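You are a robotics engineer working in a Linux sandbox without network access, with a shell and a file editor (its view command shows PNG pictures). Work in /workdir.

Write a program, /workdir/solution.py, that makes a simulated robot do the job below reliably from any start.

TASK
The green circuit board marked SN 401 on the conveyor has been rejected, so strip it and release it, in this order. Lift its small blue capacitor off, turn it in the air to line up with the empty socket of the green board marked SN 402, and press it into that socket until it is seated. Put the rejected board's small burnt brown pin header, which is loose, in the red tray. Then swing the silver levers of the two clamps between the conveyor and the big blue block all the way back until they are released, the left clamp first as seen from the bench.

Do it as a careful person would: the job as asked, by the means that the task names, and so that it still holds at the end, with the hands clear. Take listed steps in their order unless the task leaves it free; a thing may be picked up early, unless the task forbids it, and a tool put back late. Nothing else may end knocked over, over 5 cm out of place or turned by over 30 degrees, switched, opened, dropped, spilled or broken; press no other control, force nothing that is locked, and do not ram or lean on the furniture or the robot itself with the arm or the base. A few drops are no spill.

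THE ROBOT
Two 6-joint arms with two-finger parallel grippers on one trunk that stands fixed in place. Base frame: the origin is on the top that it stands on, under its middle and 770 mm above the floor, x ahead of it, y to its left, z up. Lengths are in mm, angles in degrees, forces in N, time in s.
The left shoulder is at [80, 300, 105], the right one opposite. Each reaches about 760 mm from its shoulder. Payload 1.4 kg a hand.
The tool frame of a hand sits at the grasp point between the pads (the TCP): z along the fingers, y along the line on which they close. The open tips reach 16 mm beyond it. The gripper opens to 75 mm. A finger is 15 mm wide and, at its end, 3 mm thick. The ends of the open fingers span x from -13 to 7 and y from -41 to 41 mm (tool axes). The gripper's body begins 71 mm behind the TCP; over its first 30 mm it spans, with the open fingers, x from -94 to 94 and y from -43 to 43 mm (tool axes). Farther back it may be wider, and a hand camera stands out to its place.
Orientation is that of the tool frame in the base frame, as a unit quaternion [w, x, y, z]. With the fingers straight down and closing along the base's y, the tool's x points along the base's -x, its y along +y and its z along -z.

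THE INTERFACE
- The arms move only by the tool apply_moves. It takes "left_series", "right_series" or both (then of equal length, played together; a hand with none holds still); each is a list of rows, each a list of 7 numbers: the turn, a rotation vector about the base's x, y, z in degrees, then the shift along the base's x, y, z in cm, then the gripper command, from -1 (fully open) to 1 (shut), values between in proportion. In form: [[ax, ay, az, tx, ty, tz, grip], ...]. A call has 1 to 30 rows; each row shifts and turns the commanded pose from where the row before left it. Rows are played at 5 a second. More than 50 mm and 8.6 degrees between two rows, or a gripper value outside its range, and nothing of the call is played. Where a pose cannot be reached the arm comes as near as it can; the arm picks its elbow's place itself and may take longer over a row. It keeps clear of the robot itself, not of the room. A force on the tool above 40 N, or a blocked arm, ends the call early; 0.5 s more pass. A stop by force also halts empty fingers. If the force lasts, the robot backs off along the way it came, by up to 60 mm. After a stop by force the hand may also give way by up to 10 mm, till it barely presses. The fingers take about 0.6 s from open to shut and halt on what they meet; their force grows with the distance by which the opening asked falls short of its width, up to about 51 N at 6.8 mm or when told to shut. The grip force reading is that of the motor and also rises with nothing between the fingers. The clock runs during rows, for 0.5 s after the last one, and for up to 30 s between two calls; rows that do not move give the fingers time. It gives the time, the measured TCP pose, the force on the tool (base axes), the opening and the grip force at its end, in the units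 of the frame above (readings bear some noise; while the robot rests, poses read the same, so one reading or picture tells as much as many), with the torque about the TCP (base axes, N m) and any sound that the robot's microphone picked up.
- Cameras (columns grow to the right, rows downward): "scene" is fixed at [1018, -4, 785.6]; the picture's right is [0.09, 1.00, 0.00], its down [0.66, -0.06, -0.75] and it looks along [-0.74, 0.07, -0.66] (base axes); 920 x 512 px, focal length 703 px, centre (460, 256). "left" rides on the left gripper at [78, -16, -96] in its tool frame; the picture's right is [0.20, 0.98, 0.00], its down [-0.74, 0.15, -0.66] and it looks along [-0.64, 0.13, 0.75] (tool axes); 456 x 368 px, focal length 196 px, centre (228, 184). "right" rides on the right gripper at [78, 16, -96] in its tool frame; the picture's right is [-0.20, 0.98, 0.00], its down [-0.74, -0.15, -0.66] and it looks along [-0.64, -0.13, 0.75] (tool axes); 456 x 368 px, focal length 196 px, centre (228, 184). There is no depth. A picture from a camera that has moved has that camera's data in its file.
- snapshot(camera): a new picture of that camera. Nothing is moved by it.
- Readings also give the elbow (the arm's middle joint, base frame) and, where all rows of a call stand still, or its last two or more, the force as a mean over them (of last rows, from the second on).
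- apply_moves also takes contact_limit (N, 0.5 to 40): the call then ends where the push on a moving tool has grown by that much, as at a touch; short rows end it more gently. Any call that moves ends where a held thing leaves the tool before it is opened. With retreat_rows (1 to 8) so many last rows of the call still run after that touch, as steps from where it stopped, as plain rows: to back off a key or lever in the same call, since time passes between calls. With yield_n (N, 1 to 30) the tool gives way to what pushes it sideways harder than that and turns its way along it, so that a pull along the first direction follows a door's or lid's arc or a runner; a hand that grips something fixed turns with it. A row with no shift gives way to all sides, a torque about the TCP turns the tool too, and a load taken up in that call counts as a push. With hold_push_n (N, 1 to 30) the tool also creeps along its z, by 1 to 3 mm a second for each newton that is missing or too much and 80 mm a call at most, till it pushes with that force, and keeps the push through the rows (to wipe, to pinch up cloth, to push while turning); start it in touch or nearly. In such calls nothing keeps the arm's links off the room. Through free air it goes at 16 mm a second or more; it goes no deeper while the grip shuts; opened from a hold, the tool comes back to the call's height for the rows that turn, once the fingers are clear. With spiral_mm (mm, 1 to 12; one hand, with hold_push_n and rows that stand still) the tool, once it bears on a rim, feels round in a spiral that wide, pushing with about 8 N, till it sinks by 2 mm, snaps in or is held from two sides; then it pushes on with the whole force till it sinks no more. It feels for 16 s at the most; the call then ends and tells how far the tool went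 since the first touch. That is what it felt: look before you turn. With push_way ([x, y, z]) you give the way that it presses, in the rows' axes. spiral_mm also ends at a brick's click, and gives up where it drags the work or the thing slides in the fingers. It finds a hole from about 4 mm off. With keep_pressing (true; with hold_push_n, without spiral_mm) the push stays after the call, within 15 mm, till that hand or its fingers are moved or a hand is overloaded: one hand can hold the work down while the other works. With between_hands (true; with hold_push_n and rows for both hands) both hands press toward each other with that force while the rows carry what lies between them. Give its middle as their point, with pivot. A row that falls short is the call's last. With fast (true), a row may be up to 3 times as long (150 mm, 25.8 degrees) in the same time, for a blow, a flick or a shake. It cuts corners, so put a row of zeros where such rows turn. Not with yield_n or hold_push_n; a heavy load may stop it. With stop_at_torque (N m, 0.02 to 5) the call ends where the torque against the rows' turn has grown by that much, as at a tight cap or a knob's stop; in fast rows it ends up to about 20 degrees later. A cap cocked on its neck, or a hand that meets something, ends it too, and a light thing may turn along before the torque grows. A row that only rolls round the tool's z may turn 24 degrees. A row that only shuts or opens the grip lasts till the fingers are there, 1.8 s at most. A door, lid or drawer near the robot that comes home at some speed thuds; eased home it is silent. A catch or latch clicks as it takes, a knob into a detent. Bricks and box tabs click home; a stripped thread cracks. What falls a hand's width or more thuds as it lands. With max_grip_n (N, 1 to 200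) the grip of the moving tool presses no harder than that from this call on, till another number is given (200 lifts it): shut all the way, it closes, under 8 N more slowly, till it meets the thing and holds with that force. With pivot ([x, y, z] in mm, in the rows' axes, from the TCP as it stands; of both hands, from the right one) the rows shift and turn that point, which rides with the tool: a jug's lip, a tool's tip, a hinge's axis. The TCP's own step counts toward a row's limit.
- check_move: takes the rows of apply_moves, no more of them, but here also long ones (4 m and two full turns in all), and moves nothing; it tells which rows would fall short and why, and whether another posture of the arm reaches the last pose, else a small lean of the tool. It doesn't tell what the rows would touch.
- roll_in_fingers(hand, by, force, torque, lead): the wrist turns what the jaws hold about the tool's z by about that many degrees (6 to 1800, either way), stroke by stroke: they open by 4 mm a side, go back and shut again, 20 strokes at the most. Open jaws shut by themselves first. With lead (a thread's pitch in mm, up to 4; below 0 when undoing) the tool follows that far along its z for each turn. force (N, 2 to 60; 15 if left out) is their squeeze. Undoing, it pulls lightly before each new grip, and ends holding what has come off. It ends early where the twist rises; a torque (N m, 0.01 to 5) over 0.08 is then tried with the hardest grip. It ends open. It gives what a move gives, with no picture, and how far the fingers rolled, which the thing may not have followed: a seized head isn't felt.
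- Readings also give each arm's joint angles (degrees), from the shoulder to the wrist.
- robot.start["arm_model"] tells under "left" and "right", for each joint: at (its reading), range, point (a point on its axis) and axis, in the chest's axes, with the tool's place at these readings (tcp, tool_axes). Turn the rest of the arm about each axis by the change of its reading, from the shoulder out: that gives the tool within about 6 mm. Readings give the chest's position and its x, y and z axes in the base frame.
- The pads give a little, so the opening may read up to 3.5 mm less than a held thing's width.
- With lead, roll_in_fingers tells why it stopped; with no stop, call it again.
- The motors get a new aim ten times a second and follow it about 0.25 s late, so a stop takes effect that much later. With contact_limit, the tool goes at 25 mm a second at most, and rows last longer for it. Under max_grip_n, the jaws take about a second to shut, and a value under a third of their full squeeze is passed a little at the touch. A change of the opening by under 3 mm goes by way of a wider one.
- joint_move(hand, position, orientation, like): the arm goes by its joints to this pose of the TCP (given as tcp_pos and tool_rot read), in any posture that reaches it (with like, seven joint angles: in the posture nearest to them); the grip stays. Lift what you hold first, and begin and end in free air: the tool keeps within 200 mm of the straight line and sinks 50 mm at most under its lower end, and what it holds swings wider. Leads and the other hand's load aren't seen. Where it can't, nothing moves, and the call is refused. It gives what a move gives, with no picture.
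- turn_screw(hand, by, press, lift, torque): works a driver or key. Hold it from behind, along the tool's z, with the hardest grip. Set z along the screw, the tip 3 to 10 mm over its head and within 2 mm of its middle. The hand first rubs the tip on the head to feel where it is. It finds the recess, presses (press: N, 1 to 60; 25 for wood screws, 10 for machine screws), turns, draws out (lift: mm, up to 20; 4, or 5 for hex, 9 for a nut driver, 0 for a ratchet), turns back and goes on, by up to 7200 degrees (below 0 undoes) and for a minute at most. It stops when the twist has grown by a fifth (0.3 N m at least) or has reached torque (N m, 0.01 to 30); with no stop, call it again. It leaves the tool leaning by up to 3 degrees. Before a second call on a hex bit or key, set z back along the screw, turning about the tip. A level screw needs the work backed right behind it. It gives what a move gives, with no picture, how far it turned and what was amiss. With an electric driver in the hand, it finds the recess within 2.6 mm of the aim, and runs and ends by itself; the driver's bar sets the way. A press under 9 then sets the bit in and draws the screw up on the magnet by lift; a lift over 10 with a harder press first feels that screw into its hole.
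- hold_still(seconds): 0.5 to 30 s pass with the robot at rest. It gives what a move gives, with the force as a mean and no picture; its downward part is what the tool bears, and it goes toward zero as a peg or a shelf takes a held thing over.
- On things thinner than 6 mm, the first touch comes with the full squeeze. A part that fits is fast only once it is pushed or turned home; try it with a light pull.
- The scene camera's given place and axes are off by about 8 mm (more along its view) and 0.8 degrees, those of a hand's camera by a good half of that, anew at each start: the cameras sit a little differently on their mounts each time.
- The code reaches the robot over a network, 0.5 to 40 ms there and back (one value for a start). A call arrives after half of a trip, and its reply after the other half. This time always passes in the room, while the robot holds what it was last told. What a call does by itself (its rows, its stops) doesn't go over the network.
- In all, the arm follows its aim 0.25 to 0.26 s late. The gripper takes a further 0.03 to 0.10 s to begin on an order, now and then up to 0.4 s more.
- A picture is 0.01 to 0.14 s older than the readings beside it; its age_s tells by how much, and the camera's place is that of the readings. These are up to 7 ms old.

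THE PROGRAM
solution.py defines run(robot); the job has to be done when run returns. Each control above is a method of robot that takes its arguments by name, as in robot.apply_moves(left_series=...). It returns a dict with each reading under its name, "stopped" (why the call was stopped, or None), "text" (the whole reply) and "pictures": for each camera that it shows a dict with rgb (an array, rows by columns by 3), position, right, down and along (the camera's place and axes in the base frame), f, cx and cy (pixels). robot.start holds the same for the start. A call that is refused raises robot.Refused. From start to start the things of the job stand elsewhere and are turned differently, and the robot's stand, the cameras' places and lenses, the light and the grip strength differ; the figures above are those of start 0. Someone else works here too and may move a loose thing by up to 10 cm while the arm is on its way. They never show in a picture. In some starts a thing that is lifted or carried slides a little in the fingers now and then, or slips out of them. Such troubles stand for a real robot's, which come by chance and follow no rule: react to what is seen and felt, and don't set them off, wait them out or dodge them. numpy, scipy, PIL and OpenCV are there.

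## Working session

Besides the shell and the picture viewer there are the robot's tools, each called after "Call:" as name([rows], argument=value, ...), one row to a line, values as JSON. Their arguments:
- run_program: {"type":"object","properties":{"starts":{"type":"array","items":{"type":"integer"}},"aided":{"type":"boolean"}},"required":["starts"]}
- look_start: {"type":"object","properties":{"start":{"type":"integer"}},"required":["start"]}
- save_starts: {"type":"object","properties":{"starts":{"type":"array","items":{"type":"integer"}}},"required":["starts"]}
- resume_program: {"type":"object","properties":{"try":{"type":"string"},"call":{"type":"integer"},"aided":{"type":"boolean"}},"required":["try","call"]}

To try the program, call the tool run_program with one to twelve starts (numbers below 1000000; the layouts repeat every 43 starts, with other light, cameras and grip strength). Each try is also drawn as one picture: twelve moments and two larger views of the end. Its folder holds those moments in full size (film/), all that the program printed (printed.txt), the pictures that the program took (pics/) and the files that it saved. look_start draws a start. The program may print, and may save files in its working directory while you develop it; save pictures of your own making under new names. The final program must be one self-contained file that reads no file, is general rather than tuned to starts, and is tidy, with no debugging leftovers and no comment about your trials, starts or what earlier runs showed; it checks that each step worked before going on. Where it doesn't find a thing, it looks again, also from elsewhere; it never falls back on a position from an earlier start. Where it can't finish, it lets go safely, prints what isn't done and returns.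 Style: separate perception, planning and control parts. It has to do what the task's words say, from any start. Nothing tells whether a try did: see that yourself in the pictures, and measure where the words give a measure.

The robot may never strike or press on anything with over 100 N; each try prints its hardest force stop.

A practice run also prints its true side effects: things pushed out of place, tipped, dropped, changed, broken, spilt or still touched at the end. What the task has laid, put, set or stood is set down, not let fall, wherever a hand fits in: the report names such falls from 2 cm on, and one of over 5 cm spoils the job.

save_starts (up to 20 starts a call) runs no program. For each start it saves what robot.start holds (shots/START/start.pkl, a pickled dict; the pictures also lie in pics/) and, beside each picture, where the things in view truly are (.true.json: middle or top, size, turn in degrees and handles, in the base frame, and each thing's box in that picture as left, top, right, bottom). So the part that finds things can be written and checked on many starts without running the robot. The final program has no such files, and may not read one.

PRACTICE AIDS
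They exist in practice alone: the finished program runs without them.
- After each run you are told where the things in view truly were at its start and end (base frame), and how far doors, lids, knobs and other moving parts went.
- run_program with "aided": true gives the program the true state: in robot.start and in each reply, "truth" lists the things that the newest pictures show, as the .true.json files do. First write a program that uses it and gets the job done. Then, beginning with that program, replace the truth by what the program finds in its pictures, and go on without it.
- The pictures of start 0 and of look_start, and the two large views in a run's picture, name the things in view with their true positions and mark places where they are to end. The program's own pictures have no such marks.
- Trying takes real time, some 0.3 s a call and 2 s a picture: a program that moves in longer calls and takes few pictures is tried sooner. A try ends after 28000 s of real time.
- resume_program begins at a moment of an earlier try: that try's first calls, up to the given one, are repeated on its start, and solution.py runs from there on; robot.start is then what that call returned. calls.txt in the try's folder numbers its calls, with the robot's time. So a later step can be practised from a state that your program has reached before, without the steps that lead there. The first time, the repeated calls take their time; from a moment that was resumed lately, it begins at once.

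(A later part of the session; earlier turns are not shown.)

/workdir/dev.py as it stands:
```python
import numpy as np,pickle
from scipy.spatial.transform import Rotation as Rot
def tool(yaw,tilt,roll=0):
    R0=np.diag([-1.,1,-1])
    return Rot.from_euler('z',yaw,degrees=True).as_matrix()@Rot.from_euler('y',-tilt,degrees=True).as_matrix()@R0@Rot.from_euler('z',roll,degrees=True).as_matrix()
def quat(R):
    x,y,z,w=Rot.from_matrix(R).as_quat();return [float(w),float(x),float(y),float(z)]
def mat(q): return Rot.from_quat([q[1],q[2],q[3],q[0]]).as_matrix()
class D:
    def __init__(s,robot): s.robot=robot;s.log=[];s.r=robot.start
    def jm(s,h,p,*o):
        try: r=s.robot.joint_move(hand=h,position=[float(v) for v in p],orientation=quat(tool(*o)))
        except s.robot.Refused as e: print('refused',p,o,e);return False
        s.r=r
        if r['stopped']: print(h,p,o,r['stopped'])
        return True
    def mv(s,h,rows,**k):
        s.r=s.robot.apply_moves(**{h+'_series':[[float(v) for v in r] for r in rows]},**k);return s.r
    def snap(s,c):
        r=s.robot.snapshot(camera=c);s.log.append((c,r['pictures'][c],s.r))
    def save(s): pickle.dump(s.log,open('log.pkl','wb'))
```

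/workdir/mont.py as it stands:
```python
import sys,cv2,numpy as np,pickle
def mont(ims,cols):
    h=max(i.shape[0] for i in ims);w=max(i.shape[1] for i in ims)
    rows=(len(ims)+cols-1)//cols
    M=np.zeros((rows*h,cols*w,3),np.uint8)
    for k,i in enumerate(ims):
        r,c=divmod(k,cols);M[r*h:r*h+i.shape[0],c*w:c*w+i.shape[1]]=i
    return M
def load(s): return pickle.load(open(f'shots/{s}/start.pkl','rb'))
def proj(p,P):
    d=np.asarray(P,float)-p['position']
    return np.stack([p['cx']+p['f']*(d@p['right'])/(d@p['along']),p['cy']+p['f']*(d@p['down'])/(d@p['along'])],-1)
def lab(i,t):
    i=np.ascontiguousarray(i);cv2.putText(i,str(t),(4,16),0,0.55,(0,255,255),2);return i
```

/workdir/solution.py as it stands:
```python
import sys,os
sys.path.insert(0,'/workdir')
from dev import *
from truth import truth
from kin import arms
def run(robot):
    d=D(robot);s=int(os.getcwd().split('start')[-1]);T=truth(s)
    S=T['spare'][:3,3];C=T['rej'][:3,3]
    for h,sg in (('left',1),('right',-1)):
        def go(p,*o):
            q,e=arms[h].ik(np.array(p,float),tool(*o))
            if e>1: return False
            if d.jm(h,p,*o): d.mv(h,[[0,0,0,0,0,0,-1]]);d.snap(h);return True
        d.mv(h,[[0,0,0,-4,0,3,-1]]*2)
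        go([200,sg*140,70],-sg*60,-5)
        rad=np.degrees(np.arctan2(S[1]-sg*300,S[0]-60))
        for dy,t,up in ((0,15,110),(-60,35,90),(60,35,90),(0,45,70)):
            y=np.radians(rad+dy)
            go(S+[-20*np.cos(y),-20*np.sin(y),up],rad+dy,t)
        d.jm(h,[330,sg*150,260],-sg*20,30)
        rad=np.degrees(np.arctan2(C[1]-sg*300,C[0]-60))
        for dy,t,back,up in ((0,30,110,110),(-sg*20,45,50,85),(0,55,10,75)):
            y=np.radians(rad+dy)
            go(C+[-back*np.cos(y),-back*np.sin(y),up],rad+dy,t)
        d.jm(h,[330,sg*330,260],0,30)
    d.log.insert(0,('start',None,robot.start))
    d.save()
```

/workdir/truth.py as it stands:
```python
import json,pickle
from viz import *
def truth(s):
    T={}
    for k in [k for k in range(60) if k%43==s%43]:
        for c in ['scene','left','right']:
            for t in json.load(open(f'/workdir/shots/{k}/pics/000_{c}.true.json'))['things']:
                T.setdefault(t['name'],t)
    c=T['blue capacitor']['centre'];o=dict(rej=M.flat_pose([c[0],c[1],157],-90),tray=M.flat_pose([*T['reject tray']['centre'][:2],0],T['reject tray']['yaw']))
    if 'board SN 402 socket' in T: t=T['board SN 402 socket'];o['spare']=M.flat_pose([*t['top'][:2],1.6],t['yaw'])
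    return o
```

Call:
run_program(starts=[2,3,4,6,7,9])

```text
start 2: the program crashed; ended at 0 s after 0 calls; force stops 0; side effects: none; picture: runs/008_start2/film.png
truly, at the start (base frame, mm): blue capacitor middle [574.0, 124.0, 174.0], turned -48.0 degrees; board SN 402 socket top [287.0, 63.0, 2.0], turned -61.0 degrees; burnt pin header middle [545.0, 124.0, 162.0], turned -90.0 degrees; reject tray middle [315.0, -224.0, 16.0], turned 95.0 degrees; left swing clamp middle [644.0, 187.0, 199.0], turned to 58.0 degrees (shut 0.0, open 58.0); right swing clamp middle [644.0, 59.0, 198.0], turned to 58.0 degrees (shut 0.0, open 58.0); lamp switch middle [330.0, -445.0, 65.0], turned to 0.0 degrees (shut 0.0, open 90.0); board carrier middle [574.0, -376.0, 156.0], turned -90.0 degrees; main switch middle [255.0, -445.0, 65.0], turned to 90.0 degrees (shut 0.0, open 90.0); board carrier middle [574.0, 124.0, 156.0], turned -90.0 degrees; circuit board middle [574.0, 124.0, 159.0], turned -90.0 degrees; small pin header middle [675.0, -308.0, 165.0], turned -115.0 degrees; reverse button middle [245.0, -520.0, 60.0], slid to -0.0 (shut 0.0, open 3.0); small pin header middle [678.0, -332.0, 165.0], turned -68.0 degrees; small pin header middle [681.0, -356.0, 165.0], turned -71.0 degrees; small pin header middle [675.0, -380.0, 165.0], turned -74.0 degrees
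truly, at the end (base frame, mm): blue capacitor middle [574.0, 124.0, 174.0], turned -48.0 degrees; board SN 402 socket top [287.0, 63.0, 2.0], turned -61.0 degrees; burnt pin header middle [545.0, 124.0, 162.0], turned -90.0 degrees; reject tray middle [315.0, -224.0, 16.0], turned 95.0 degrees; left swing clamp middle [644.0, 187.0, 199.0], turned to 58.0 degrees (shut 0.0, open 58.0); right swing clamp middle [644.0, 59.0, 198.0], turned to 58.0 degrees (shut 0.0, open 58.0); lamp switch middle [330.0, -445.0, 65.0], turned to 0.0 degrees (shut 0.0, open 90.0); board carrier middle [574.0, -376.0, 156.0], turned -90.0 degrees; main switch middle [255.0, -445.0, 65.0], turned to 90.0 degrees (shut 0.0, open 90.0); board carrier middle [574.0, 124.0, 156.0], turned -90.0 degrees; circuit board middle [574.0, 124.0, 159.0], turned -90.0 degrees; small pin header middle [675.0, -308.0, 165.0], turned -115.0 degrees; reverse button middle [245.0, -520.0, 60.0], slid to -0.0 (shut 0.0, open 3.0); small pin header middle [678.0, -332.0, 165.0], turned -68.0 degrees; small pin header middle [681.0, -356.0, 165.0], turned -71.0 degrees; small pin header middle [675.0, -380.0, 165.0], turned -74.0 degrees
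truly, parts that move: left swing clamp turns from 0 (shut) to 58 (open) degrees: 58 at the start, 58 to 58 on the way, 58 at the end; right swing clamp turns from 0 (shut) to 58 (open) degrees: 58 at the start, 58 to 58 on the way, 58 at the end; lamp switch turns from 0 (shut) to 90 (open) degrees: 0 at the start, 0 to 0 on the way, 0 at the end; main switch turns from 0 (shut) to 90 (open) degrees: 90 at the start, 90 to 90 on the way, 90 at the end; reverse button slides from 0 (shut) to 3 (open) mm: -0 at the start, -0 to -0 on the way, -0 at the end
Traceback (most recent call last):
  File "solution.py", line 5, in <module>
    from kin import arms
  File "/workdir/kin.py", line 4, in <module>
    st=pickle.load(open('shots/0/start.pkl','rb'))
                   ~~~~^^^^^^^^^^^^^^^^^^^^^^^^^^
FileNotFoundError: [Errno 2] No such file or directory: 'shots/0/start.pkl'

start 3: the program crashed; ended at 0 s after 0 calls; force stops 0; side effects: none; picture: runs/008_start3/film.png
truly, at the start (base frame, mm): blue capacitor middle [524.0, 74.0, 174.0], turned -48.0 degrees; board SN 402 socket top [276.0, 47.0, 2.0], turned 130.0 degrees; burnt pin header middle [495.0, 74.0, 162.0], turned -90.0 degrees; reject tray middle [221.0, -294.0, 16.0], turned -111.0 degrees; left swing clamp middle [594.0, 137.0, 199.0], turned to 58.0 degrees (shut 0.0, open 58.0); right swing clamp middle [594.0, 9.0, 198.0], turned to 58.0 degrees (shut 0.0, open 58.0); board carrier middle [524.0, -426.0, 156.0], turned -90.0 degrees; left clamp piston middle [568.0, 142.0, 169.0], slid to 1.6 (shut 0.0, open 4.0); small pin header middle [625.0, -358.0, 165.0], turned -115.0 degrees; lamp switch middle [280.0, -495.0, 65.0], turned to 0.0 degrees (shut 0.0, open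 90.0); small pin header middle [628.0, -382.0, 165.0], turned -68.0 degrees; circuit board middle [524.0, 74.0, 159.0], turned -90.0 degrees; board carrier middle [524.0, 74.0, 156.0], turned -90.0 degrees; small pin header middle [631.0, -406.0, 165.0], turned -71.0 degrees; small pin header middle [625.0, -430.0, 165.0], turned -74.0 degrees; small pin header middle [654.0, -362.0, 165.0], turned -77.0 degrees
truly, at the end (base frame, mm): blue capacitor middle [524.0, 74.0, 174.0], turned -48.0 degrees; board SN 402 socket top [276.0, 47.0, 2.0], turned 130.0 degrees; burnt pin header middle [495.0, 74.0, 162.0], turned -90.0 degrees; reject tray middle [221.0, -294.0, 16.0], turned -111.0 degrees; left swing clamp middle [594.0, 137.0, 199.0], turned to 58.0 degrees (shut 0.0, open 58.0); right swing clamp middle [594.0, 9.0, 198.0], turned to 58.0 degrees (shut 0.0, open 58.0); board carrier middle [524.0, -426.0, 156.0], turned -90.0 degrees; left clamp piston middle [568.0, 142.0, 169.0], slid to 1.6 (shut 0.0, open 4.0); small pin header middle [625.0, -358.0, 165.0], turned -115.0 degrees; lamp switch middle [280.0, -495.0, 65.0], turned to 0.0 degrees (shut 0.0, open 90.0); small pin header middle [628.0, -382.0, 165.0], turned -68.0 degrees; circuit board middle [524.0, 74.0, 159.0], turned -90.0 degrees; board carrier middle [524.0, 74.0, 156.0], turned -90.0 degrees; small pin header middle [631.0, -406.0, 165.0], turned -71.0 degrees; small pin header middle [625.0, -430.0, 165.0], turned -74.0 degrees; small pin header middle [654.0, -362.0, 165.0], turned -77.0 degrees
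truly, parts that move: left swing clamp turns from 0 (shut) to 58 (open) degrees: 58 at the start, 58 to 58 on the way, 58 at the end; right swing clamp turns from 0 (shut) to 58 (open) degrees: 58 at the start, 58 to 58 on the way, 58 at the end; left clamp piston slides from 0 (shut) to 4 (open) mm: 1.6 at the start, 1.6 to 1.6 on the way, 1.6 at the end; lamp switch turns from 0 (shut) to 90 (open) degrees: 0 at the start, 0 to 0 on the way, 0 at the end
Traceback (most recent call last):
  File "solution.py", line 5, in <module>
    from kin import arms
  File "/workdir/kin.py", line 4, in <module>
    st=pickle.load(open('shots/0/start.pkl','rb'))
                   ~~~~^^^^^^^^^^^^^^^^^^^^^^^^^^
FileNotFoundError: [Errno 2] No such file or directory: 'shots/0/start.pkl'

start 4: the program crashed; ended at 0 s after 0 calls; force stops 0; side effects: none; picture: runs/008_start4/film.png
truly, at the start (base frame, mm): blue capacitor middle [574.0, 74.0, 174.0], turned -48.0 degrees; board SN 402 socket top [262.0, 141.0, 2.0], turned 149.0 degrees; burnt pin header middle [545.0, 74.0, 162.0], turned -90.0 degrees; reject tray middle [247.0, -155.0, 16.0], turned -159.0 degrees; left swing clamp middle [644.0, 137.0, 199.0], turned to 58.0 degrees (shut 0.0, open 58.0); right swing clamp middle [644.0, 9.0, 198.0], turned to 58.0 degrees (shut 0.0, open 58.0); board carrier middle [574.0, -426.0, 156.0], turned -90.0 degrees; lamp switch middle [330.0, -495.0, 65.0], turned to 0.0 degrees (shut 0.0, open 90.0); circuit board middle [262.0, 141.0, 4.0], turned 149.0 degrees; main switch middle [255.0, -495.0, 65.0], turned to 90.0 degrees (shut 0.0, open 90.0); left clamp piston middle [618.0, 142.0, 169.0], slid to 1.6 (shut 0.0, open 4.0); small pin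 header middle [675.0, -358.0, 165.0], turned -115.0 degrees; board carrier middle [574.0, 74.0, 156.0], turned -90.0 degrees; circuit board middle [574.0, 74.0, 159.0], turned -90.0 degrees; small pin header middle [678.0, -382.0, 165.0], turned -68.0 degrees; small pin header middle [681.0, -406.0, 165.0], turned -71.0 degrees
truly, at the end (base frame, mm): blue capacitor middle [574.0, 74.0, 174.0], turned -48.0 degrees; board SN 402 socket top [262.0, 141.0, 2.0], turned 149.0 degrees; burnt pin header middle [545.0, 74.0, 162.0], turned -90.0 degrees; reject tray middle [247.0, -155.0, 16.0], turned -159.0 degrees; left swing clamp middle [644.0, 137.0, 199.0], turned to 58.0 degrees (shut 0.0, open 58.0); right swing clamp middle [644.0, 9.0, 198.0], turned to 58.0 degrees (shut 0.0, open 58.0); board carrier middle [574.0, -426.0, 156.0], turned -90.0 degrees; lamp switch middle [330.0, -495.0, 65.0], turned to 0.0 degrees (shut 0.0, open 90.0); circuit board middle [262.0, 141.0, 4.0], turned 149.0 degrees; main switch middle [255.0, -495.0, 65.0], turned to 90.0 degrees (shut 0.0, open 90.0); left clamp piston middle [618.0, 142.0, 169.0], slid to 1.6 (shut 0.0, open 4.0); small pin header middle [675.0, -358.0, 165.0], turned -115.0 degrees; board carrier middle [574.0, 74.0, 156.0], turned -90.0 degrees; circuit board middle [574.0, 74.0, 159.0], turned -90.0 degrees; small pin header middle [678.0, -382.0, 165.0], turned -68.0 degrees; small pin header middle [681.0, -406.0, 165.0], turned -71.0 degrees
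truly, parts that move: left swing clamp turns from 0 (shut) to 58 (open) degrees: 58 at the start, 58 to 58 on the way, 58 at the end; right swing clamp turns from 0 (shut) to 58 (open) degrees: 58 at the start, 58 to 58 on the way, 58 at the end; lamp switch turns from 0 (shut) to 90 (open) degrees: 0 at the start, 0 to 0 on the way, 0 at the end; main switch turns from 0 (shut) to 90 (open) degrees: 90 at the start, 90 to 90 on the way, 90 at the end; left clamp piston slides from 0 (shut) to 4 (open) mm: 1.6 at the start, 1.6 to 1.6 on the way, 1.6 at the end
Traceback (most recent call last):
  File "solution.py", line 5, in <module>
    from kin import arms
  File "/workdir/kin.py", line 4, in <module>
    st=pickle.load(open('shots/0/start.pkl','rb'))
                   ~~~~^^^^^^^^^^^^^^^^^^^^^^^^^^
FileNotFoundError: [Errno 2] No such file or directory: 'shots/0/start.pkl'

start 6: the program crashed; ended at 0 s after 0 calls; force stops 0; side effects: none; picture: runs/008_start6/film.png
truly, at the start (base frame, mm): blue capacitor middle [574.0, 24.0, 174.0], turned -48.0 degrees; board SN 402 socket top [331.0, 223.0, 2.0], turned 132.0 degrees; burnt pin header middle [545.0, 24.0, 162.0], turned -90.0 degrees; reject tray middle [259.0, -116.0, 16.0], turned 35.0 degrees; left swing clamp middle [644.0, 87.0, 199.0], turned to 58.0 degrees (shut 0.0, open 58.0); right swing clamp middle [644.0, -41.0, 198.0], turned to 58.0 degrees (shut 0.0, open 58.0); circuit board middle [331.0, 223.0, 4.0], turned 132.0 degrees; left socket contact middle [348.0, 204.0, 4.0], slid to -0.0 (shut 0.0, open 2.0); board carrier middle [574.0, -476.0, 156.0], turned -90.0 degrees; lamp switch middle [330.0, -545.0, 65.0], turned to 0.0 degrees (shut 0.0, open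 90.0); main switch middle [255.0, -545.0, 65.0], turned to 90.0 degrees (shut 0.0, open 90.0); board carrier middle [574.0, 559.0, 156.0], turned -90.0 degrees; circuit board middle [574.0, 24.0, 159.0], turned -90.0 degrees; board carrier middle [574.0, 24.0, 156.0], turned -90.0 degrees; tester lid middle [200.0, 660.0, 94.0], turned to -0.0 degrees (shut 0.0, open 100.0)
truly, at the end (base frame, mm): blue capacitor middle [574.0, 24.0, 174.0], turned -48.0 degrees; board SN 402 socket top [331.0, 223.0, 2.0], turned 132.0 degrees; burnt pin header middle [545.0, 24.0, 162.0], turned -90.0 degrees; reject tray middle [259.0, -116.0, 16.0], turned 35.0 degrees; left swing clamp middle [644.0, 87.0, 199.0], turned to 58.0 degrees (shut 0.0, open 58.0); right swing clamp middle [644.0, -41.0, 198.0], turned to 58.0 degrees (shut 0.0, open 58.0); circuit board middle [331.0, 223.0, 4.0], turned 132.0 degrees; left socket contact middle [348.0, 204.0, 4.0], slid to -0.0 (shut 0.0, open 2.0); board carrier middle [574.0, -476.0, 156.0], turned -90.0 degrees; lamp switch middle [330.0, -545.0, 65.0], turned to 0.0 degrees (shut 0.0, open 90.0); main switch middle [255.0, -545.0, 65.0], turned to 90.0 degrees (shut 0.0, open 90.0); board carrier middle [574.0, 559.0, 156.0], turned -90.0 degrees; circuit board middle [574.0, 24.0, 159.0], turned -90.0 degrees; board carrier middle [574.0, 24.0, 156.0], turned -90.0 degrees; tester lid middle [200.0, 660.0, 94.0], turned to -0.0 degrees (shut 0.0, open 100.0)
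truly, parts that move: left swing clamp turns from 0 (shut) to 58 (open) degrees: 58 at the start, 58 to 58 on the way, 58 at the end; right swing clamp turns from 0 (shut) to 58 (open) degrees: 58 at the start, 58 to 58 on the way, 58 at the end; left socket contact slides from 0 (shut) to 2 (open) mm: -0 at the start, -0 to -0 on the way, -0 at the end; lamp switch turns from 0 (shut) to 90 (open) degrees: 0 at the start, 0 to 0 on the way, 0 at the end; main switch turns from 0 (shut) to 90 (open) degrees: 90 at the start, 90 to 90 on the way, 90 at the end; tester lid turns from 0 (shut) to 100 (open) degrees: -0 at the start, -0 to -0 on the way, -0 at the end
Traceback (most recent call last):
  File "solution.py", line 5, in <module>
    from kin import arms
  File "/workdir/kin.py", line 4, in <module>
    st=pickle.load(open('shots/0/start.pkl','rb'))
                   ~~~~^^^^^^^^^^^^^^^^^^^^^^^^^^
FileNotFoundError: [Errno 2] No such file or directory: 'shots/0/start.pkl'

start 7: the program crashed; ended at 0 s after 0 calls; force stops 0; side effects: none; picture: runs/008_start7/film.png
truly, at the start (base frame, mm): blue capacitor middle [524.0, 74.0, 174.0], turned -48.0 degrees; board SN 402 socket top [209.0, 142.0, 2.0], turned -1.0 degrees; burnt pin header middle [495.0, 74.0, 162.0], turned -90.0 degrees; reject tray middle [272.0, -89.0, 16.0], turned 37.0 degrees; left swing clamp middle [594.0, 137.0, 199.0], turned to 58.0 degrees (shut 0.0, open 58.0); right swing clamp middle [594.0, 9.0, 198.0], turned to 58.0 degrees (shut 0.0, open 58.0); board carrier middle [524.0, -426.0, 156.0], turned -90.0 degrees; left clamp piston middle [568.0, 142.0, 169.0], slid to 1.6 (shut 0.0, open 4.0); circuit board middle [524.0, 74.0, 159.0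], turned -90.0 degrees; board carrier middle [524.0, 74.0, 156.0], turned -90.0 degrees; circuit board middle [209.0, 142.0, 4.0], turned -1.0 degrees; board carrier middle [524.0, 609.0, 156.0], turned -90.0 degrees
truly, at the end (base frame, mm): blue capacitor middle [524.0, 74.0, 174.0], turned -48.0 degrees; board SN 402 socket top [209.0, 142.0, 2.0], turned -1.0 degrees; burnt pin header middle [495.0, 74.0, 162.0], turned -90.0 degrees; reject tray middle [272.0, -89.0, 16.0], turned 37.0 degrees; left swing clamp middle [594.0, 137.0, 199.0], turned to 58.0 degrees (shut 0.0, open 58.0); right swing clamp middle [594.0, 9.0, 198.0], turned to 58.0 degrees (shut 0.0, open 58.0); board carrier middle [524.0, -426.0, 156.0], turned -90.0 degrees; left clamp piston middle [568.0, 142.0, 169.0], slid to 1.6 (shut 0.0, open 4.0); circuit board middle [524.0, 74.0, 159.0], turned -90.0 degrees; board carrier middle [524.0, 74.0, 156.0], turned -90.0 degrees; circuit board middle [209.0, 142.0, 4.0], turned -1.0 degrees; board carrier middle [524.0, 609.0, 156.0], turned -90.0 degrees
truly, parts that move: left swing clamp turns from 0 (shut) to 58 (open) degrees: 58 at the start, 58 to 58 on the way, 58 at the end; right swing clamp turns from 0 (shut) to 58 (open) degrees: 58 at the start, 58 to 58 on the way, 58 at the end; left clamp piston slides from 0 (shut) to 4 (open) mm: 1.6 at the start, 1.6 to 1.6 on the way, 1.6 at the end
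Traceback (most recent call last):
  File "solution.py", line 5, in <module>
    from kin import arms
  File "/workdir/kin.py", line 4, in <module>
    st=pickle.load(open('shots/0/start.pkl','rb'))
                   ~~~~^^^^^^^^^^^^^^^^^^^^^^^^^^
FileNotFoundError: [Errno 2] No such file or directory: 'shots/0/start.pkl'

start 9: the program crashed; ended at 0 s after 0 calls; force stops 0; side effects: none; picture: runs/008_start9/film.png
truly, at the start (base frame, mm): blue capacitor middle [524.0, 74.0, 174.0], turned -48.0 degrees; board SN 402 socket top [206.0, 107.0, 2.0], turned 62.0 degrees; burnt pin header middle [495.0, 74.0, 162.0], turned -90.0 degrees; reject tray middle [230.0, -108.0, 16.0], turned -16.0 degrees; left swing clamp middle [594.0, 137.0, 199.0], turned to 58.0 degrees (shut 0.0, open 58.0); right swing clamp middle [594.0, 9.0, 198.0], turned to 58.0 degrees (shut 0.0, open 58.0); board carrier middle [524.0, -426.0, 156.0], turned -90.0 degrees; left clamp piston middle [568.0, 142.0, 169.0], slid to 1.6 (shut 0.0, open 4.0); circuit board middle [524.0, 74.0, 159.0], turned -90.0 degrees; board carrier middle [524.0, 74.0, 156.0], turned -90.0 degrees; circuit board middle [206.0, 107.0, 4.0], turned 62.0 degrees; board carrier middle [524.0, 609.0, 156.0], turned -90.0 degrees
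truly, at the end (base frame, mm): blue capacitor middle [524.0, 74.0, 174.0], turned -48.0 degrees; board SN 402 socket top [206.0, 107.0, 2.0], turned 62.0 degrees; burnt pin header middle [495.0, 74.0, 162.0], turned -90.0 degrees; reject tray middle [230.0, -108.0, 16.0], turned -16.0 degrees; left swing clamp middle [594.0, 137.0, 199.0], turned to 58.0 degrees (shut 0.0, open 58.0); right swing clamp middle [594.0, 9.0, 198.0], turned to 58.0 degrees (shut 0.0, open 58.0); board carrier middle [524.0, -426.0, 156.0], turned -90.0 degrees; left clamp piston middle [568.0, 142.0, 169.0], slid to 1.6 (shut 0.0, open 4.0); circuit board middle [524.0, 74.0, 159.0], turned -90.0 degrees; board carrier middle [524.0, 74.0, 156.0], turned -90.0 degrees; circuit board middle [206.0, 107.0, 4.0], turned 62.0 degrees; board carrier middle [524.0, 609.0, 156.0], turned -90.0 degrees
truly, parts that move: left swing clamp turns from 0 (shut) to 58 (open) degrees: 58 at the start, 58 to 58 on the way, 58 at the end; right swing clamp turns from 0 (shut) to 58 (open) degrees: 58 at the start, 58 to 58 on the way, 58 at the end; left clamp piston slides from 0 (shut) to 4 (open) mm: 1.6 at the start, 1.6 to 1.6 on the way, 1.6 at the end
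Traceback (most recent call last):
  File "solution.py", line 5, in <module>
    from kin import arms
  File "/workdir/kin.py", line 4, in <module>
    st=pickle.load(open('shots/0/start.pkl','rb'))
                   ~~~~^^^^^^^^^^^^^^^^^^^^^^^^^^
FileNotFoundError: [Errno 2] No such file or directory: 'shots/0/start.pkl'
```

```bash
cd /workdir; sed -i "s#open('shots/0#open('/workdir/shots/0#" kin.py; sed -i "s#open(f'shots/#open(f'/workdir/shots/#" mont.py; cd /tmp && python3 -c "
import runpy;runpy.run_path('/workdir/solution.py');print('ok')"
```

```text
ok
```

Call:
run_program(starts=[2])

```text
start 2: the program ran to its end; ended at 30 s after 42 calls; force stops 0; side effects: none; picture: runs/009_start2/film.png
truly, at the start (base frame, mm): blue capacitor middle [574.0, 124.0, 174.0], turned -48.0 degrees; board SN 402 socket top [287.0, 63.0, 2.0], turned -61.0 degrees; burnt pin header middle [545.0, 124.0, 162.0], turned -90.0 degrees; reject tray middle [315.0, -224.0, 16.0], turned 95.0 degrees; left swing clamp middle [644.0, 187.0, 199.0], turned to 58.0 degrees (shut 0.0, open 58.0); right swing clamp middle [644.0, 59.0, 198.0], turned to 58.0 degrees (shut 0.0, open 58.0); lamp switch middle [330.0, -445.0, 65.0], turned to 0.0 degrees (shut 0.0, open 90.0); board carrier middle [574.0, -376.0, 156.0], turned -90.0 degrees; main switch middle [255.0, -445.0, 65.0], turned to 90.0 degrees (shut 0.0, open 90.0); board carrier middle [574.0, 124.0, 156.0], turned -90.0 degrees; circuit board middle [574.0, 124.0, 159.0], turned -90.0 degrees; small pin header middle [675.0, -308.0, 165.0], turned -115.0 degrees; reverse button middle [245.0, -520.0, 60.0], slid to -0.0 (shut 0.0, open 3.0); small pin header middle [678.0, -332.0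, 165.0], turned -68.0 degrees; small pin header middle [681.0, -356.0, 165.0], turned -71.0 degrees; small pin header middle [675.0, -380.0, 165.0], turned -74.0 degrees
truly, at the end (base frame, mm): blue capacitor middle [574.0, 124.0, 174.0], turned -48.0 degrees; board SN 402 socket top [287.0, 63.0, 2.0], turned -61.0 degrees; burnt pin header middle [545.0, 124.0, 162.0], turned -90.0 degrees; reject tray middle [315.0, -224.0, 16.0], turned 95.0 degrees; left swing clamp middle [644.0, 187.0, 199.0], turned to 58.0 degrees (shut 0.0, open 58.0); right swing clamp middle [644.0, 59.0, 198.0], turned to 58.0 degrees (shut 0.0, open 58.0); lamp switch middle [330.0, -445.0, 65.0], turned to 0.0 degrees (shut 0.0, open 90.0); main switch middle [255.0, -445.0, 65.0], turned to 90.0 degrees (shut 0.0, open 90.0); board carrier middle [574.0, -376.0, 156.0], turned -90.0 degrees; reverse button middle [245.0, -520.0, 60.0], slid to -0.0 (shut 0.0, open 3.0); left socket contact middle [574.0, 150.0, 159.0], slid to -0.0 (shut 0.0, open 2.0); stop button middle [245.0, -580.0, 60.0], slid to -0.0 (shut 0.0, open 3.0); left clamp piston middle [618.0, 192.0, 169.0], slid to 1.6 (shut 0.0, open 4.0); circuit board middle [574.0, 124.0, 159.0], turned -90.0 degrees; board carrier middle [574.0, 124.0, 156.0], turned -90.0 degrees; small pin header middle [675.0, -308.0, 165.0], turned -115.0 degrees
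truly, parts that move: left swing clamp turns from 0 (shut) to 58 (open) degrees: 58 at the start, 58 to 58 on the way, 58 at the end; right swing clamp turns from 0 (shut) to 58 (open) degrees: 58 at the start, 58 to 58 on the way, 58 at the end; lamp switch turns from 0 (shut) to 90 (open) degrees: 0 at the start, 0 to 0 on the way, 0 at the end; main switch turns from 0 (shut) to 90 (open) degrees: 90 at the start, 90 to 90 on the way, 90 at the end; reverse button slides from 0 (shut) to 3 (open) mm: -0 at the start, -0 to -0 on the way, -0 at the end; right socket contact slides from 0 (shut) to 2 (open) mm: -0 at the start, -0 to -0 on the way, -0 at the end; left clamp piston slides from 0 (shut) to 4 (open) mm: 1.6 at the start, 1.6 to 1.6 on the way, 1.6 at the end; right clamp piston slides from 0 (shut) to 4 (open) mm: 1.6 at the start, 1.6 to 1.6 on the way, 1.6 at the end
```

Call:
run_program(starts=[3,6,7,9,17])

```text
start 3: the program ran to its end; ended at 34 s after 48 calls; force stops 0; side effects: none; picture: runs/010_start3/film.png
truly, at the start (base frame, mm): blue capacitor middle [524.0, 74.0, 174.0], turned -48.0 degrees; board SN 402 socket top [276.0, 47.0, 2.0], turned 130.0 degrees; burnt pin header middle [495.0, 74.0, 162.0], turned -90.0 degrees; reject tray middle [221.0, -294.0, 16.0], turned -111.0 degrees; left swing clamp middle [594.0, 137.0, 199.0], turned to 58.0 degrees (shut 0.0, open 58.0); right swing clamp middle [594.0, 9.0, 198.0], turned to 58.0 degrees (shut 0.0, open 58.0); board carrier middle [524.0, -426.0, 156.0], turned -90.0 degrees; left clamp piston middle [568.0, 142.0, 169.0], slid to 1.6 (shut 0.0, open 4.0); small pin header middle [625.0, -358.0, 165.0], turned -115.0 degrees; lamp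 switch middle [280.0, -495.0, 65.0], turned to 0.0 degrees (shut 0.0, open 90.0); small pin header middle [628.0, -382.0, 165.0], turned -68.0 degrees; circuit board middle [524.0, 74.0, 159.0], turned -90.0 degrees; board carrier middle [524.0, 74.0, 156.0], turned -90.0 degrees; small pin header middle [631.0, -406.0, 165.0], turned -71.0 degrees; small pin header middle [625.0, -430.0, 165.0], turned -74.0 degrees; small pin header middle [654.0, -362.0, 165.0], turned -77.0 degrees
truly, at the end (base frame, mm): blue capacitor middle [524.0, 74.0, 174.0], turned -48.0 degrees; board SN 402 socket top [276.0, 47.0, 2.0], turned 130.0 degrees; burnt pin header middle [495.0, 74.0, 162.0], turned -90.0 degrees; reject tray middle [221.0, -294.0, 16.0], turned -111.0 degrees; left swing clamp middle [594.0, 137.0, 199.0], turned to 58.0 degrees (shut 0.0, open 58.0); right swing clamp middle [594.0, 9.0, 198.0], turned to 58.0 degrees (shut 0.0, open 58.0); board carrier middle [524.0, -426.0, 156.0], turned -90.0 degrees; lamp switch middle [280.0, -495.0, 65.0], turned to 0.0 degrees (shut 0.0, open 90.0); main switch middle [205.0, -495.0, 65.0], turned to 90.0 degrees (shut 0.0, open 90.0); small pin header middle [625.0, -358.0, 165.0], turned -115.0 degrees; left clamp piston middle [568.0, 142.0, 169.0], slid to 1.6 (shut 0.0, open 4.0); small pin header middle [628.0, -382.0, 165.0], turned -68.0 degrees; small pin header middle [631.0, -406.0, 165.0], turned -71.0 degrees; small pin header middle [625.0, -430.0, 165.0], turned -74.0 degrees; circuit board middle [524.0, 74.0, 159.0], turned -90.0 degrees; board carrier middle [524.0, 74.0, 156.0], turned -90.0 degrees
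truly, parts that move: left swing clamp turns from 0 (shut) to 58 (open) degrees: 58 at the start, 58 to 58 on the way, 58 at the end; right swing clamp turns from 0 (shut) to 58 (open) degrees: 58 at the start, 58 to 58 on the way, 58 at the end; left clamp piston slides from 0 (shut) to 4 (open) mm: 1.6 at the start, 1.6 to 1.6 on the way, 1.6 at the end; lamp switch turns from 0 (shut) to 90 (open) degrees: 0 at the start, 0 to 0 on the way, 0 at the end; left socket contact slides from 0 (shut) to 2 (open) mm: -0 at the start, -0 to -0 on the way, -0 at the end; right socket contact slides from 0 (shut) to 2 (open) mm: -0 at the start, -0 to -0 on the way, -0 at the end; right clamp piston slides from 0 (shut) to 4 (open) mm: 1.6 at the start, 1.6 to 1.6 on the way, 1.6 at the end; main switch turns from 0 (shut) to 90 (open) degrees: 90 at the start, 90 to 90 on the way, 90 at the end

start 6: the program ran to its end; ended at 28 s after 36 calls; force stops 0; side effects: none; picture: runs/010_start6/film.png
truly, at the start (base frame, mm): blue capacitor middle [574.0, 24.0, 174.0], turned -48.0 degrees; board SN 402 socket top [331.0, 223.0, 2.0], turned 132.0 degrees; burnt pin header middle [545.0, 24.0, 162.0], turned -90.0 degrees; reject tray middle [259.0, -116.0, 16.0], turned 35.0 degrees; left swing clamp middle [644.0, 87.0, 199.0], turned to 58.0 degrees (shut 0.0, open 58.0); right swing clamp middle [644.0, -41.0, 198.0], turned to 58.0 degrees (shut 0.0, open 58.0); circuit board middle [331.0, 223.0, 4.0], turned 132.0 degrees; left socket contact middle [348.0, 204.0, 4.0], slid to -0.0 (shut 0.0, open 2.0); board carrier middle [574.0, -476.0, 156.0], turned -90.0 degrees; lamp switch middle [330.0, -545.0, 65.0], turned to 0.0 degrees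 (shut 0.0, open 90.0); main switch middle [255.0, -545.0, 65.0], turned to 90.0 degrees (shut 0.0, open 90.0); board carrier middle [574.0, 559.0, 156.0], turned -90.0 degrees; circuit board middle [574.0, 24.0, 159.0], turned -90.0 degrees; board carrier middle [574.0, 24.0, 156.0], turned -90.0 degrees; tester lid middle [200.0, 660.0, 94.0], turned to -0.0 degrees (shut 0.0, open 100.0)
truly, at the end (base frame, mm): blue capacitor middle [574.0, 24.0, 174.0], turned -48.0 degrees; board SN 402 socket top [331.0, 223.0, 2.0], turned 132.0 degrees; burnt pin header middle [545.0, 24.0, 162.0], turned -90.0 degrees; reject tray middle [259.0, -116.0, 16.0], turned 35.0 degrees; left swing clamp middle [644.0, 87.0, 199.0], turned to 58.0 degrees (shut 0.0, open 58.0); right swing clamp middle [644.0, -41.0, 198.0], turned to 58.0 degrees (shut 0.0, open 58.0); circuit board middle [331.0, 223.0, 4.0], turned 132.0 degrees; lamp switch middle [330.0, -545.0, 65.0], turned to 0.0 degrees (shut 0.0, open 90.0); main switch middle [255.0, -545.0, 65.0], turned to 90.0 degrees (shut 0.0, open 90.0); board carrier middle [574.0, -476.0, 156.0], turned -90.0 degrees; board carrier middle [574.0, 559.0, 156.0], turned -90.0 degrees; small pin header middle [675.0, -408.0, 165.0], turned -115.0 degrees; left clamp piston middle [618.0, 92.0, 169.0], slid to 1.6 (shut 0.0, open 4.0); small pin header middle [675.0, -480.0, 165.0], turned -74.0 degrees; tester lid middle [200.0, 660.0, 94.0], turned to -0.0 degrees (shut 0.0, open 100.0); circuit board middle [574.0, 24.0, 159.0], turned -90.0 degrees
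truly, parts that move: left swing clamp turns from 0 (shut) to 58 (open) degrees: 58 at the start, 58 to 58 on the way, 58 at the end; right swing clamp turns from 0 (shut) to 58 (open) degrees: 58 at the start, 58 to 58 on the way, 58 at the end; left socket contact slides from 0 (shut) to 2 (open) mm: -0 at the start, -0 to -0 on the way, -0 at the end; lamp switch turns from 0 (shut) to 90 (open) degrees: 0 at the start, 0 to 0 on the way, 0 at the end; main switch turns from 0 (shut) to 90 (open) degrees: 90 at the start, 90 to 90 on the way, 90 at the end; tester lid turns from 0 (shut) to 100 (open) degrees: -0 at the start, -0 to -0 on the way, -0 at the end; right socket contact slides from 0 (shut) to 2 (open) mm: -0 at the start, -0 to -0 on the way, -0 at the end; left clamp piston slides from 0 (shut) to 4 (open) mm: 1.6 at the start, 1.6 to 1.6 on the way, 1.6 at the end

start 7: the program ran to its end; ended at 33 s after 46 calls; force stops 0; side effects: none; picture: runs/010_start7/film.png
truly, at the start (base frame, mm): blue capacitor middle [524.0, 74.0, 174.0], turned -48.0 degrees; board SN 402 socket top [209.0, 142.0, 2.0], turned -1.0 degrees; burnt pin header middle [495.0, 74.0, 162.0], turned -90.0 degrees; reject tray middle [272.0, -89.0, 16.0], turned 37.0 degrees; left swing clamp middle [594.0, 137.0, 199.0], turned to 58.0 degrees (shut 0.0, open 58.0); right swing clamp middle [594.0, 9.0, 198.0], turned to 58.0 degrees (shut 0.0, open 58.0); board carrier middle [524.0, -426.0, 156.0], turned -90.0 degrees; left clamp piston middle [568.0, 142.0, 169.0], slid to 1.6 (shut 0.0, open 4.0); circuit board middle [524.0, 74.0, 159.0], turned -90.0 degrees; board carrier middle [524.0, 74.0, 156.0], turned -90.0 degrees; circuit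 board middle [209.0, 142.0, 4.0], turned -1.0 degrees; board carrier middle [524.0, 609.0, 156.0], turned -90.0 degrees
truly, at the end (base frame, mm): blue capacitor middle [524.0, 74.0, 174.0], turned -48.0 degrees; board SN 402 socket top [209.0, 142.0, 2.0], turned -1.0 degrees; burnt pin header middle [495.0, 74.0, 162.0], turned -90.0 degrees; reject tray middle [231.0, -18.0, 16.0], turned 37.0 degrees; left swing clamp middle [594.0, 137.0, 199.0], turned to 58.0 degrees (shut 0.0, open 58.0); right swing clamp middle [594.0, 9.0, 198.0], turned to 58.0 degrees (shut 0.0, open 58.0); board carrier middle [524.0, -426.0, 156.0], turned -90.0 degrees; lamp switch middle [280.0, -495.0, 65.0], turned to 0.0 degrees (shut 0.0, open 90.0); small pin header middle [625.0, -358.0, 165.0], turned -115.0 degrees; left clamp piston middle [568.0, 142.0, 169.0], slid to 1.6 (shut 0.0, open 4.0); small pin header middle [628.0, -382.0, 165.0], turned -68.0 degrees; small pin header middle [631.0, -406.0, 165.0], turned -71.0 degrees; small pin header middle [625.0, -430.0, 165.0], turned -74.0 degrees; circuit board middle [524.0, 74.0, 159.0], turned -90.0 degrees; board carrier middle [524.0, 74.0, 156.0], turned -90.0 degrees; circuit board middle [209.0, 142.0, 4.0], turned -1.0 degrees
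truly, parts that move: left swing clamp turns from 0 (shut) to 58 (open) degrees: 58 at the start, 58 to 58 on the way, 58 at the end; right swing clamp turns from 0 (shut) to 58 (open) degrees: 58 at the start, 58 to 58 on the way, 58 at the end; left clamp piston slides from 0 (shut) to 4 (open) mm: 1.6 at the start, 1.6 to 1.6 on the way, 1.6 at the end; right socket contact slides from 0 (shut) to 2 (open) mm: -0 at the start, -0 to -0 on the way, -0 at the end; main switch turns from 0 (shut) to 90 (open) degrees: 90 at the start, 90 to 90 on the way, 90 at the end; reverse button slides from 0 (shut) to 3 (open) mm: -0 at the start, -0 to -0 on the way, -0 at the end; stop button slides from 0 (shut) to 3 (open) mm: -0 at the start, -0 to -0 on the way, -0 at the end; left socket contact slides from 0 (shut) to 2 (open) mm: -0 at the start, -0 to -0 on the way, -0 at the end
refused [195.27834977 156.55047474  71.6       ] (np.float64(-46.67919989372302), 45) it found no way there; nothing moved

start 9: the program ran to its end; ended at 34 s after 48 calls; force stops 0; side effects: none; picture: runs/010_start9/film.png
truly, at the start (base frame, mm): blue capacitor middle [524.0, 74.0, 174.0], turned -48.0 degrees; board SN 402 socket top [206.0, 107.0, 2.0], turned 62.0 degrees; burnt pin header middle [495.0, 74.0, 162.0], turned -90.0 degrees; reject tray middle [230.0, -108.0, 16.0], turned -16.0 degrees; left swing clamp middle [594.0, 137.0, 199.0], turned to 58.0 degrees (shut 0.0, open 58.0); right swing clamp middle [594.0, 9.0, 198.0], turned to 58.0 degrees (shut 0.0, open 58.0); board carrier middle [524.0, -426.0, 156.0], turned -90.0 degrees; left clamp piston middle [568.0, 142.0, 169.0], slid to 1.6 (shut 0.0, open 4.0); circuit board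 middle [524.0, 74.0, 159.0], turned -90.0 degrees; board carrier middle [524.0, 74.0, 156.0], turned -90.0 degrees; circuit board middle [206.0, 107.0, 4.0], turned 62.0 degrees; board carrier middle [524.0, 609.0, 156.0], turned -90.0 degrees
truly, at the end (base frame, mm): blue capacitor middle [524.0, 74.0, 174.0], turned -48.0 degrees; board SN 402 socket top [206.0, 107.0, 2.0], turned 62.0 degrees; burnt pin header middle [495.0, 74.0, 162.0], turned -90.0 degrees; reject tray middle [230.0, -108.0, 16.0], turned -16.0 degrees; left swing clamp middle [594.0, 137.0, 199.0], turned to 58.0 degrees (shut 0.0, open 58.0); right swing clamp middle [594.0, 9.0, 198.0], turned to 58.0 degrees (shut 0.0, open 58.0); board carrier middle [524.0, -426.0, 156.0], turned -90.0 degrees; small pin header middle [625.0, -358.0, 165.0], turned -115.0 degrees; left clamp piston middle [568.0, 142.0, 169.0], slid to 1.6 (shut 0.0, open 4.0); small pin header middle [628.0, -382.0, 165.0], turned -68.0 degrees; small pin header middle [631.0, -406.0, 165.0], turned -71.0 degrees; small pin header middle [625.0, -430.0, 165.0], turned -74.0 degrees; circuit board middle [524.0, 74.0, 159.0], turned -90.0 degrees; board carrier middle [524.0, 74.0, 156.0], turned -90.0 degrees; board carrier middle [524.0, 609.0, 156.0], turned -90.0 degrees; right socket contact middle [524.0, 48.0, 159.0], slid to -0.0 (shut 0.0, open 2.0)
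truly, parts that move: left swing clamp turns from 0 (shut) to 58 (open) degrees: 58 at the start, 58 to 58 on the way, 58 at the end; right swing clamp turns from 0 (shut) to 58 (open) degrees: 58 at the start, 58 to 58 on the way, 58 at the end; left clamp piston slides from 0 (shut) to 4 (open) mm: 1.6 at the start, 1.6 to 1.6 on the way, 1.6 at the end; left socket contact slides from 0 (shut) to 2 (open) mm: -0 at the start, -0 to -0 on the way, -0 at the end; right socket contact slides from 0 (shut) to 2 (open) mm: -0 at the start, -0 to -0 on the way, -0 at the end; lamp switch turns from 0 (shut) to 90 (open) degrees: 0 at the start, 0 to 0 on the way, 0 at the end; main switch turns from 0 (shut) to 90 (open) degrees: 90 at the start, 90 to 90 on the way, 90 at the end; right clamp piston slides from 0 (shut) to 4 (open) mm: 1.6 at the start, 1.6 to 1.6 on the way, 1.6 at the end

start 17: the program ran to its end; ended at 30 s after 39 calls; force stops 0; side effects: none; picture: runs/010_start17/film.png
truly, at the start (base frame, mm): blue capacitor middle [574.0, 124.0, 174.0], turned -48.0 degrees; board SN 402 socket top [324.0, 147.0, 2.0], turned 169.0 degrees; burnt pin header middle [545.0, 124.0, 162.0], turned -90.0 degrees; reject tray middle [251.0, -246.0, 16.0], turned 109.0 degrees; left swing clamp middle [644.0, 187.0, 199.0], turned to 58.0 degrees (shut 0.0, open 58.0); right swing clamp middle [644.0, 59.0, 198.0], turned to 58.0 degrees (shut 0.0, open 58.0); lamp switch middle [330.0, -445.0, 65.0], turned to 0.0 degrees (shut 0.0, open 90.0); board carrier middle [574.0, -376.0, 156.0], turned -90.0 degrees; left socket contact middle [350.0, 142.0, 4.0], slid to -0.0 (shut 0.0, open 2.0); circuit board middle [324.0, 147.0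, 4.0], turned 169.0 degrees; board carrier middle [574.0, 124.0, 156.0], turned -90.0 degrees; circuit board middle [574.0, 124.0, 159.0], turned -90.0 degrees; reverse button middle [245.0, -520.0, 60.0], slid to -0.0 (shut 0.0, open 3.0); small pin header middle [675.0, -308.0, 165.0], turned -115.0 degrees; small pin header middle [678.0, -332.0, 165.0], turned -68.0 degrees; small pin header middle [681.0, -356.0, 165.0], turned -71.0 degrees
truly, at the end (base frame, mm): blue capacitor middle [574.0, 124.0, 174.0], turned -48.0 degrees; board SN 402 socket top [324.0, 147.0, 2.0], turned 169.0 degrees; burnt pin header middle [545.0, 124.0, 162.0], turned -90.0 degrees; reject tray middle [299.0, -172.0, 16.0], turned 107.0 degrees; left swing clamp middle [644.0, 187.0, 199.0], turned to 58.0 degrees (shut 0.0, open 58.0); right swing clamp middle [644.0, 59.0, 198.0], turned to 58.0 degrees (shut 0.0, open 58.0); lamp switch middle [330.0, -445.0, 65.0], turned to 0.0 degrees (shut 0.0, open 90.0); main switch middle [255.0, -445.0, 65.0], turned to 90.0 degrees (shut 0.0, open 90.0); board carrier middle [574.0, -376.0, 156.0], turned -90.0 degrees; reverse button middle [245.0, -520.0, 60.0], slid to -0.0 (shut 0.0, open 3.0); circuit board middle [324.0, 147.0, 4.0], turned 169.0 degrees; stop button middle [245.0, -580.0, 60.0], slid to -0.0 (shut 0.0, open 3.0); left clamp piston middle [618.0, 192.0, 169.0], slid to 1.6 (shut 0.0, open 4.0); circuit board middle [574.0, 124.0, 159.0], turned -90.0 degrees; board carrier middle [574.0, 124.0, 156.0], turned -90.0 degrees; right socket contact middle [574.0, 98.0, 159.0], slid to -0.0 (shut 0.0, open 2.0)
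truly, parts that move: left swing clamp turns from 0 (shut) to 58 (open) degrees: 58 at the start, 58 to 58 on the way, 58 at the end; right swing clamp turns from 0 (shut) to 58 (open) degrees: 58 at the start, 58 to 58 on the way, 58 at the end; lamp switch turns from 0 (shut) to 90 (open) degrees: 0 at the start, 0 to 0 on the way, 0 at the end; left socket contact slides from 0 (shut) to 2 (open) mm: -0 at the start, -0 to -0 on the way, -0 at the end; reverse button slides from 0 (shut) to 3 (open) mm: -0 at the start, -0 to -0 on the way, -0 at the end; main switch turns from 0 (shut) to 90 (open) degrees: 90 at the start, 90 to 90 on the way, 90 at the end; right socket contact slides from 0 (shut) to 2 (open) mm: -0 at the start, -0 to -0 on the way, -0 at the end; left clamp piston slides from 0 (shut) to 4 (open) mm: 1.6 at the start, 1.6 to 1.6 on the way, 1.6 at the end
```

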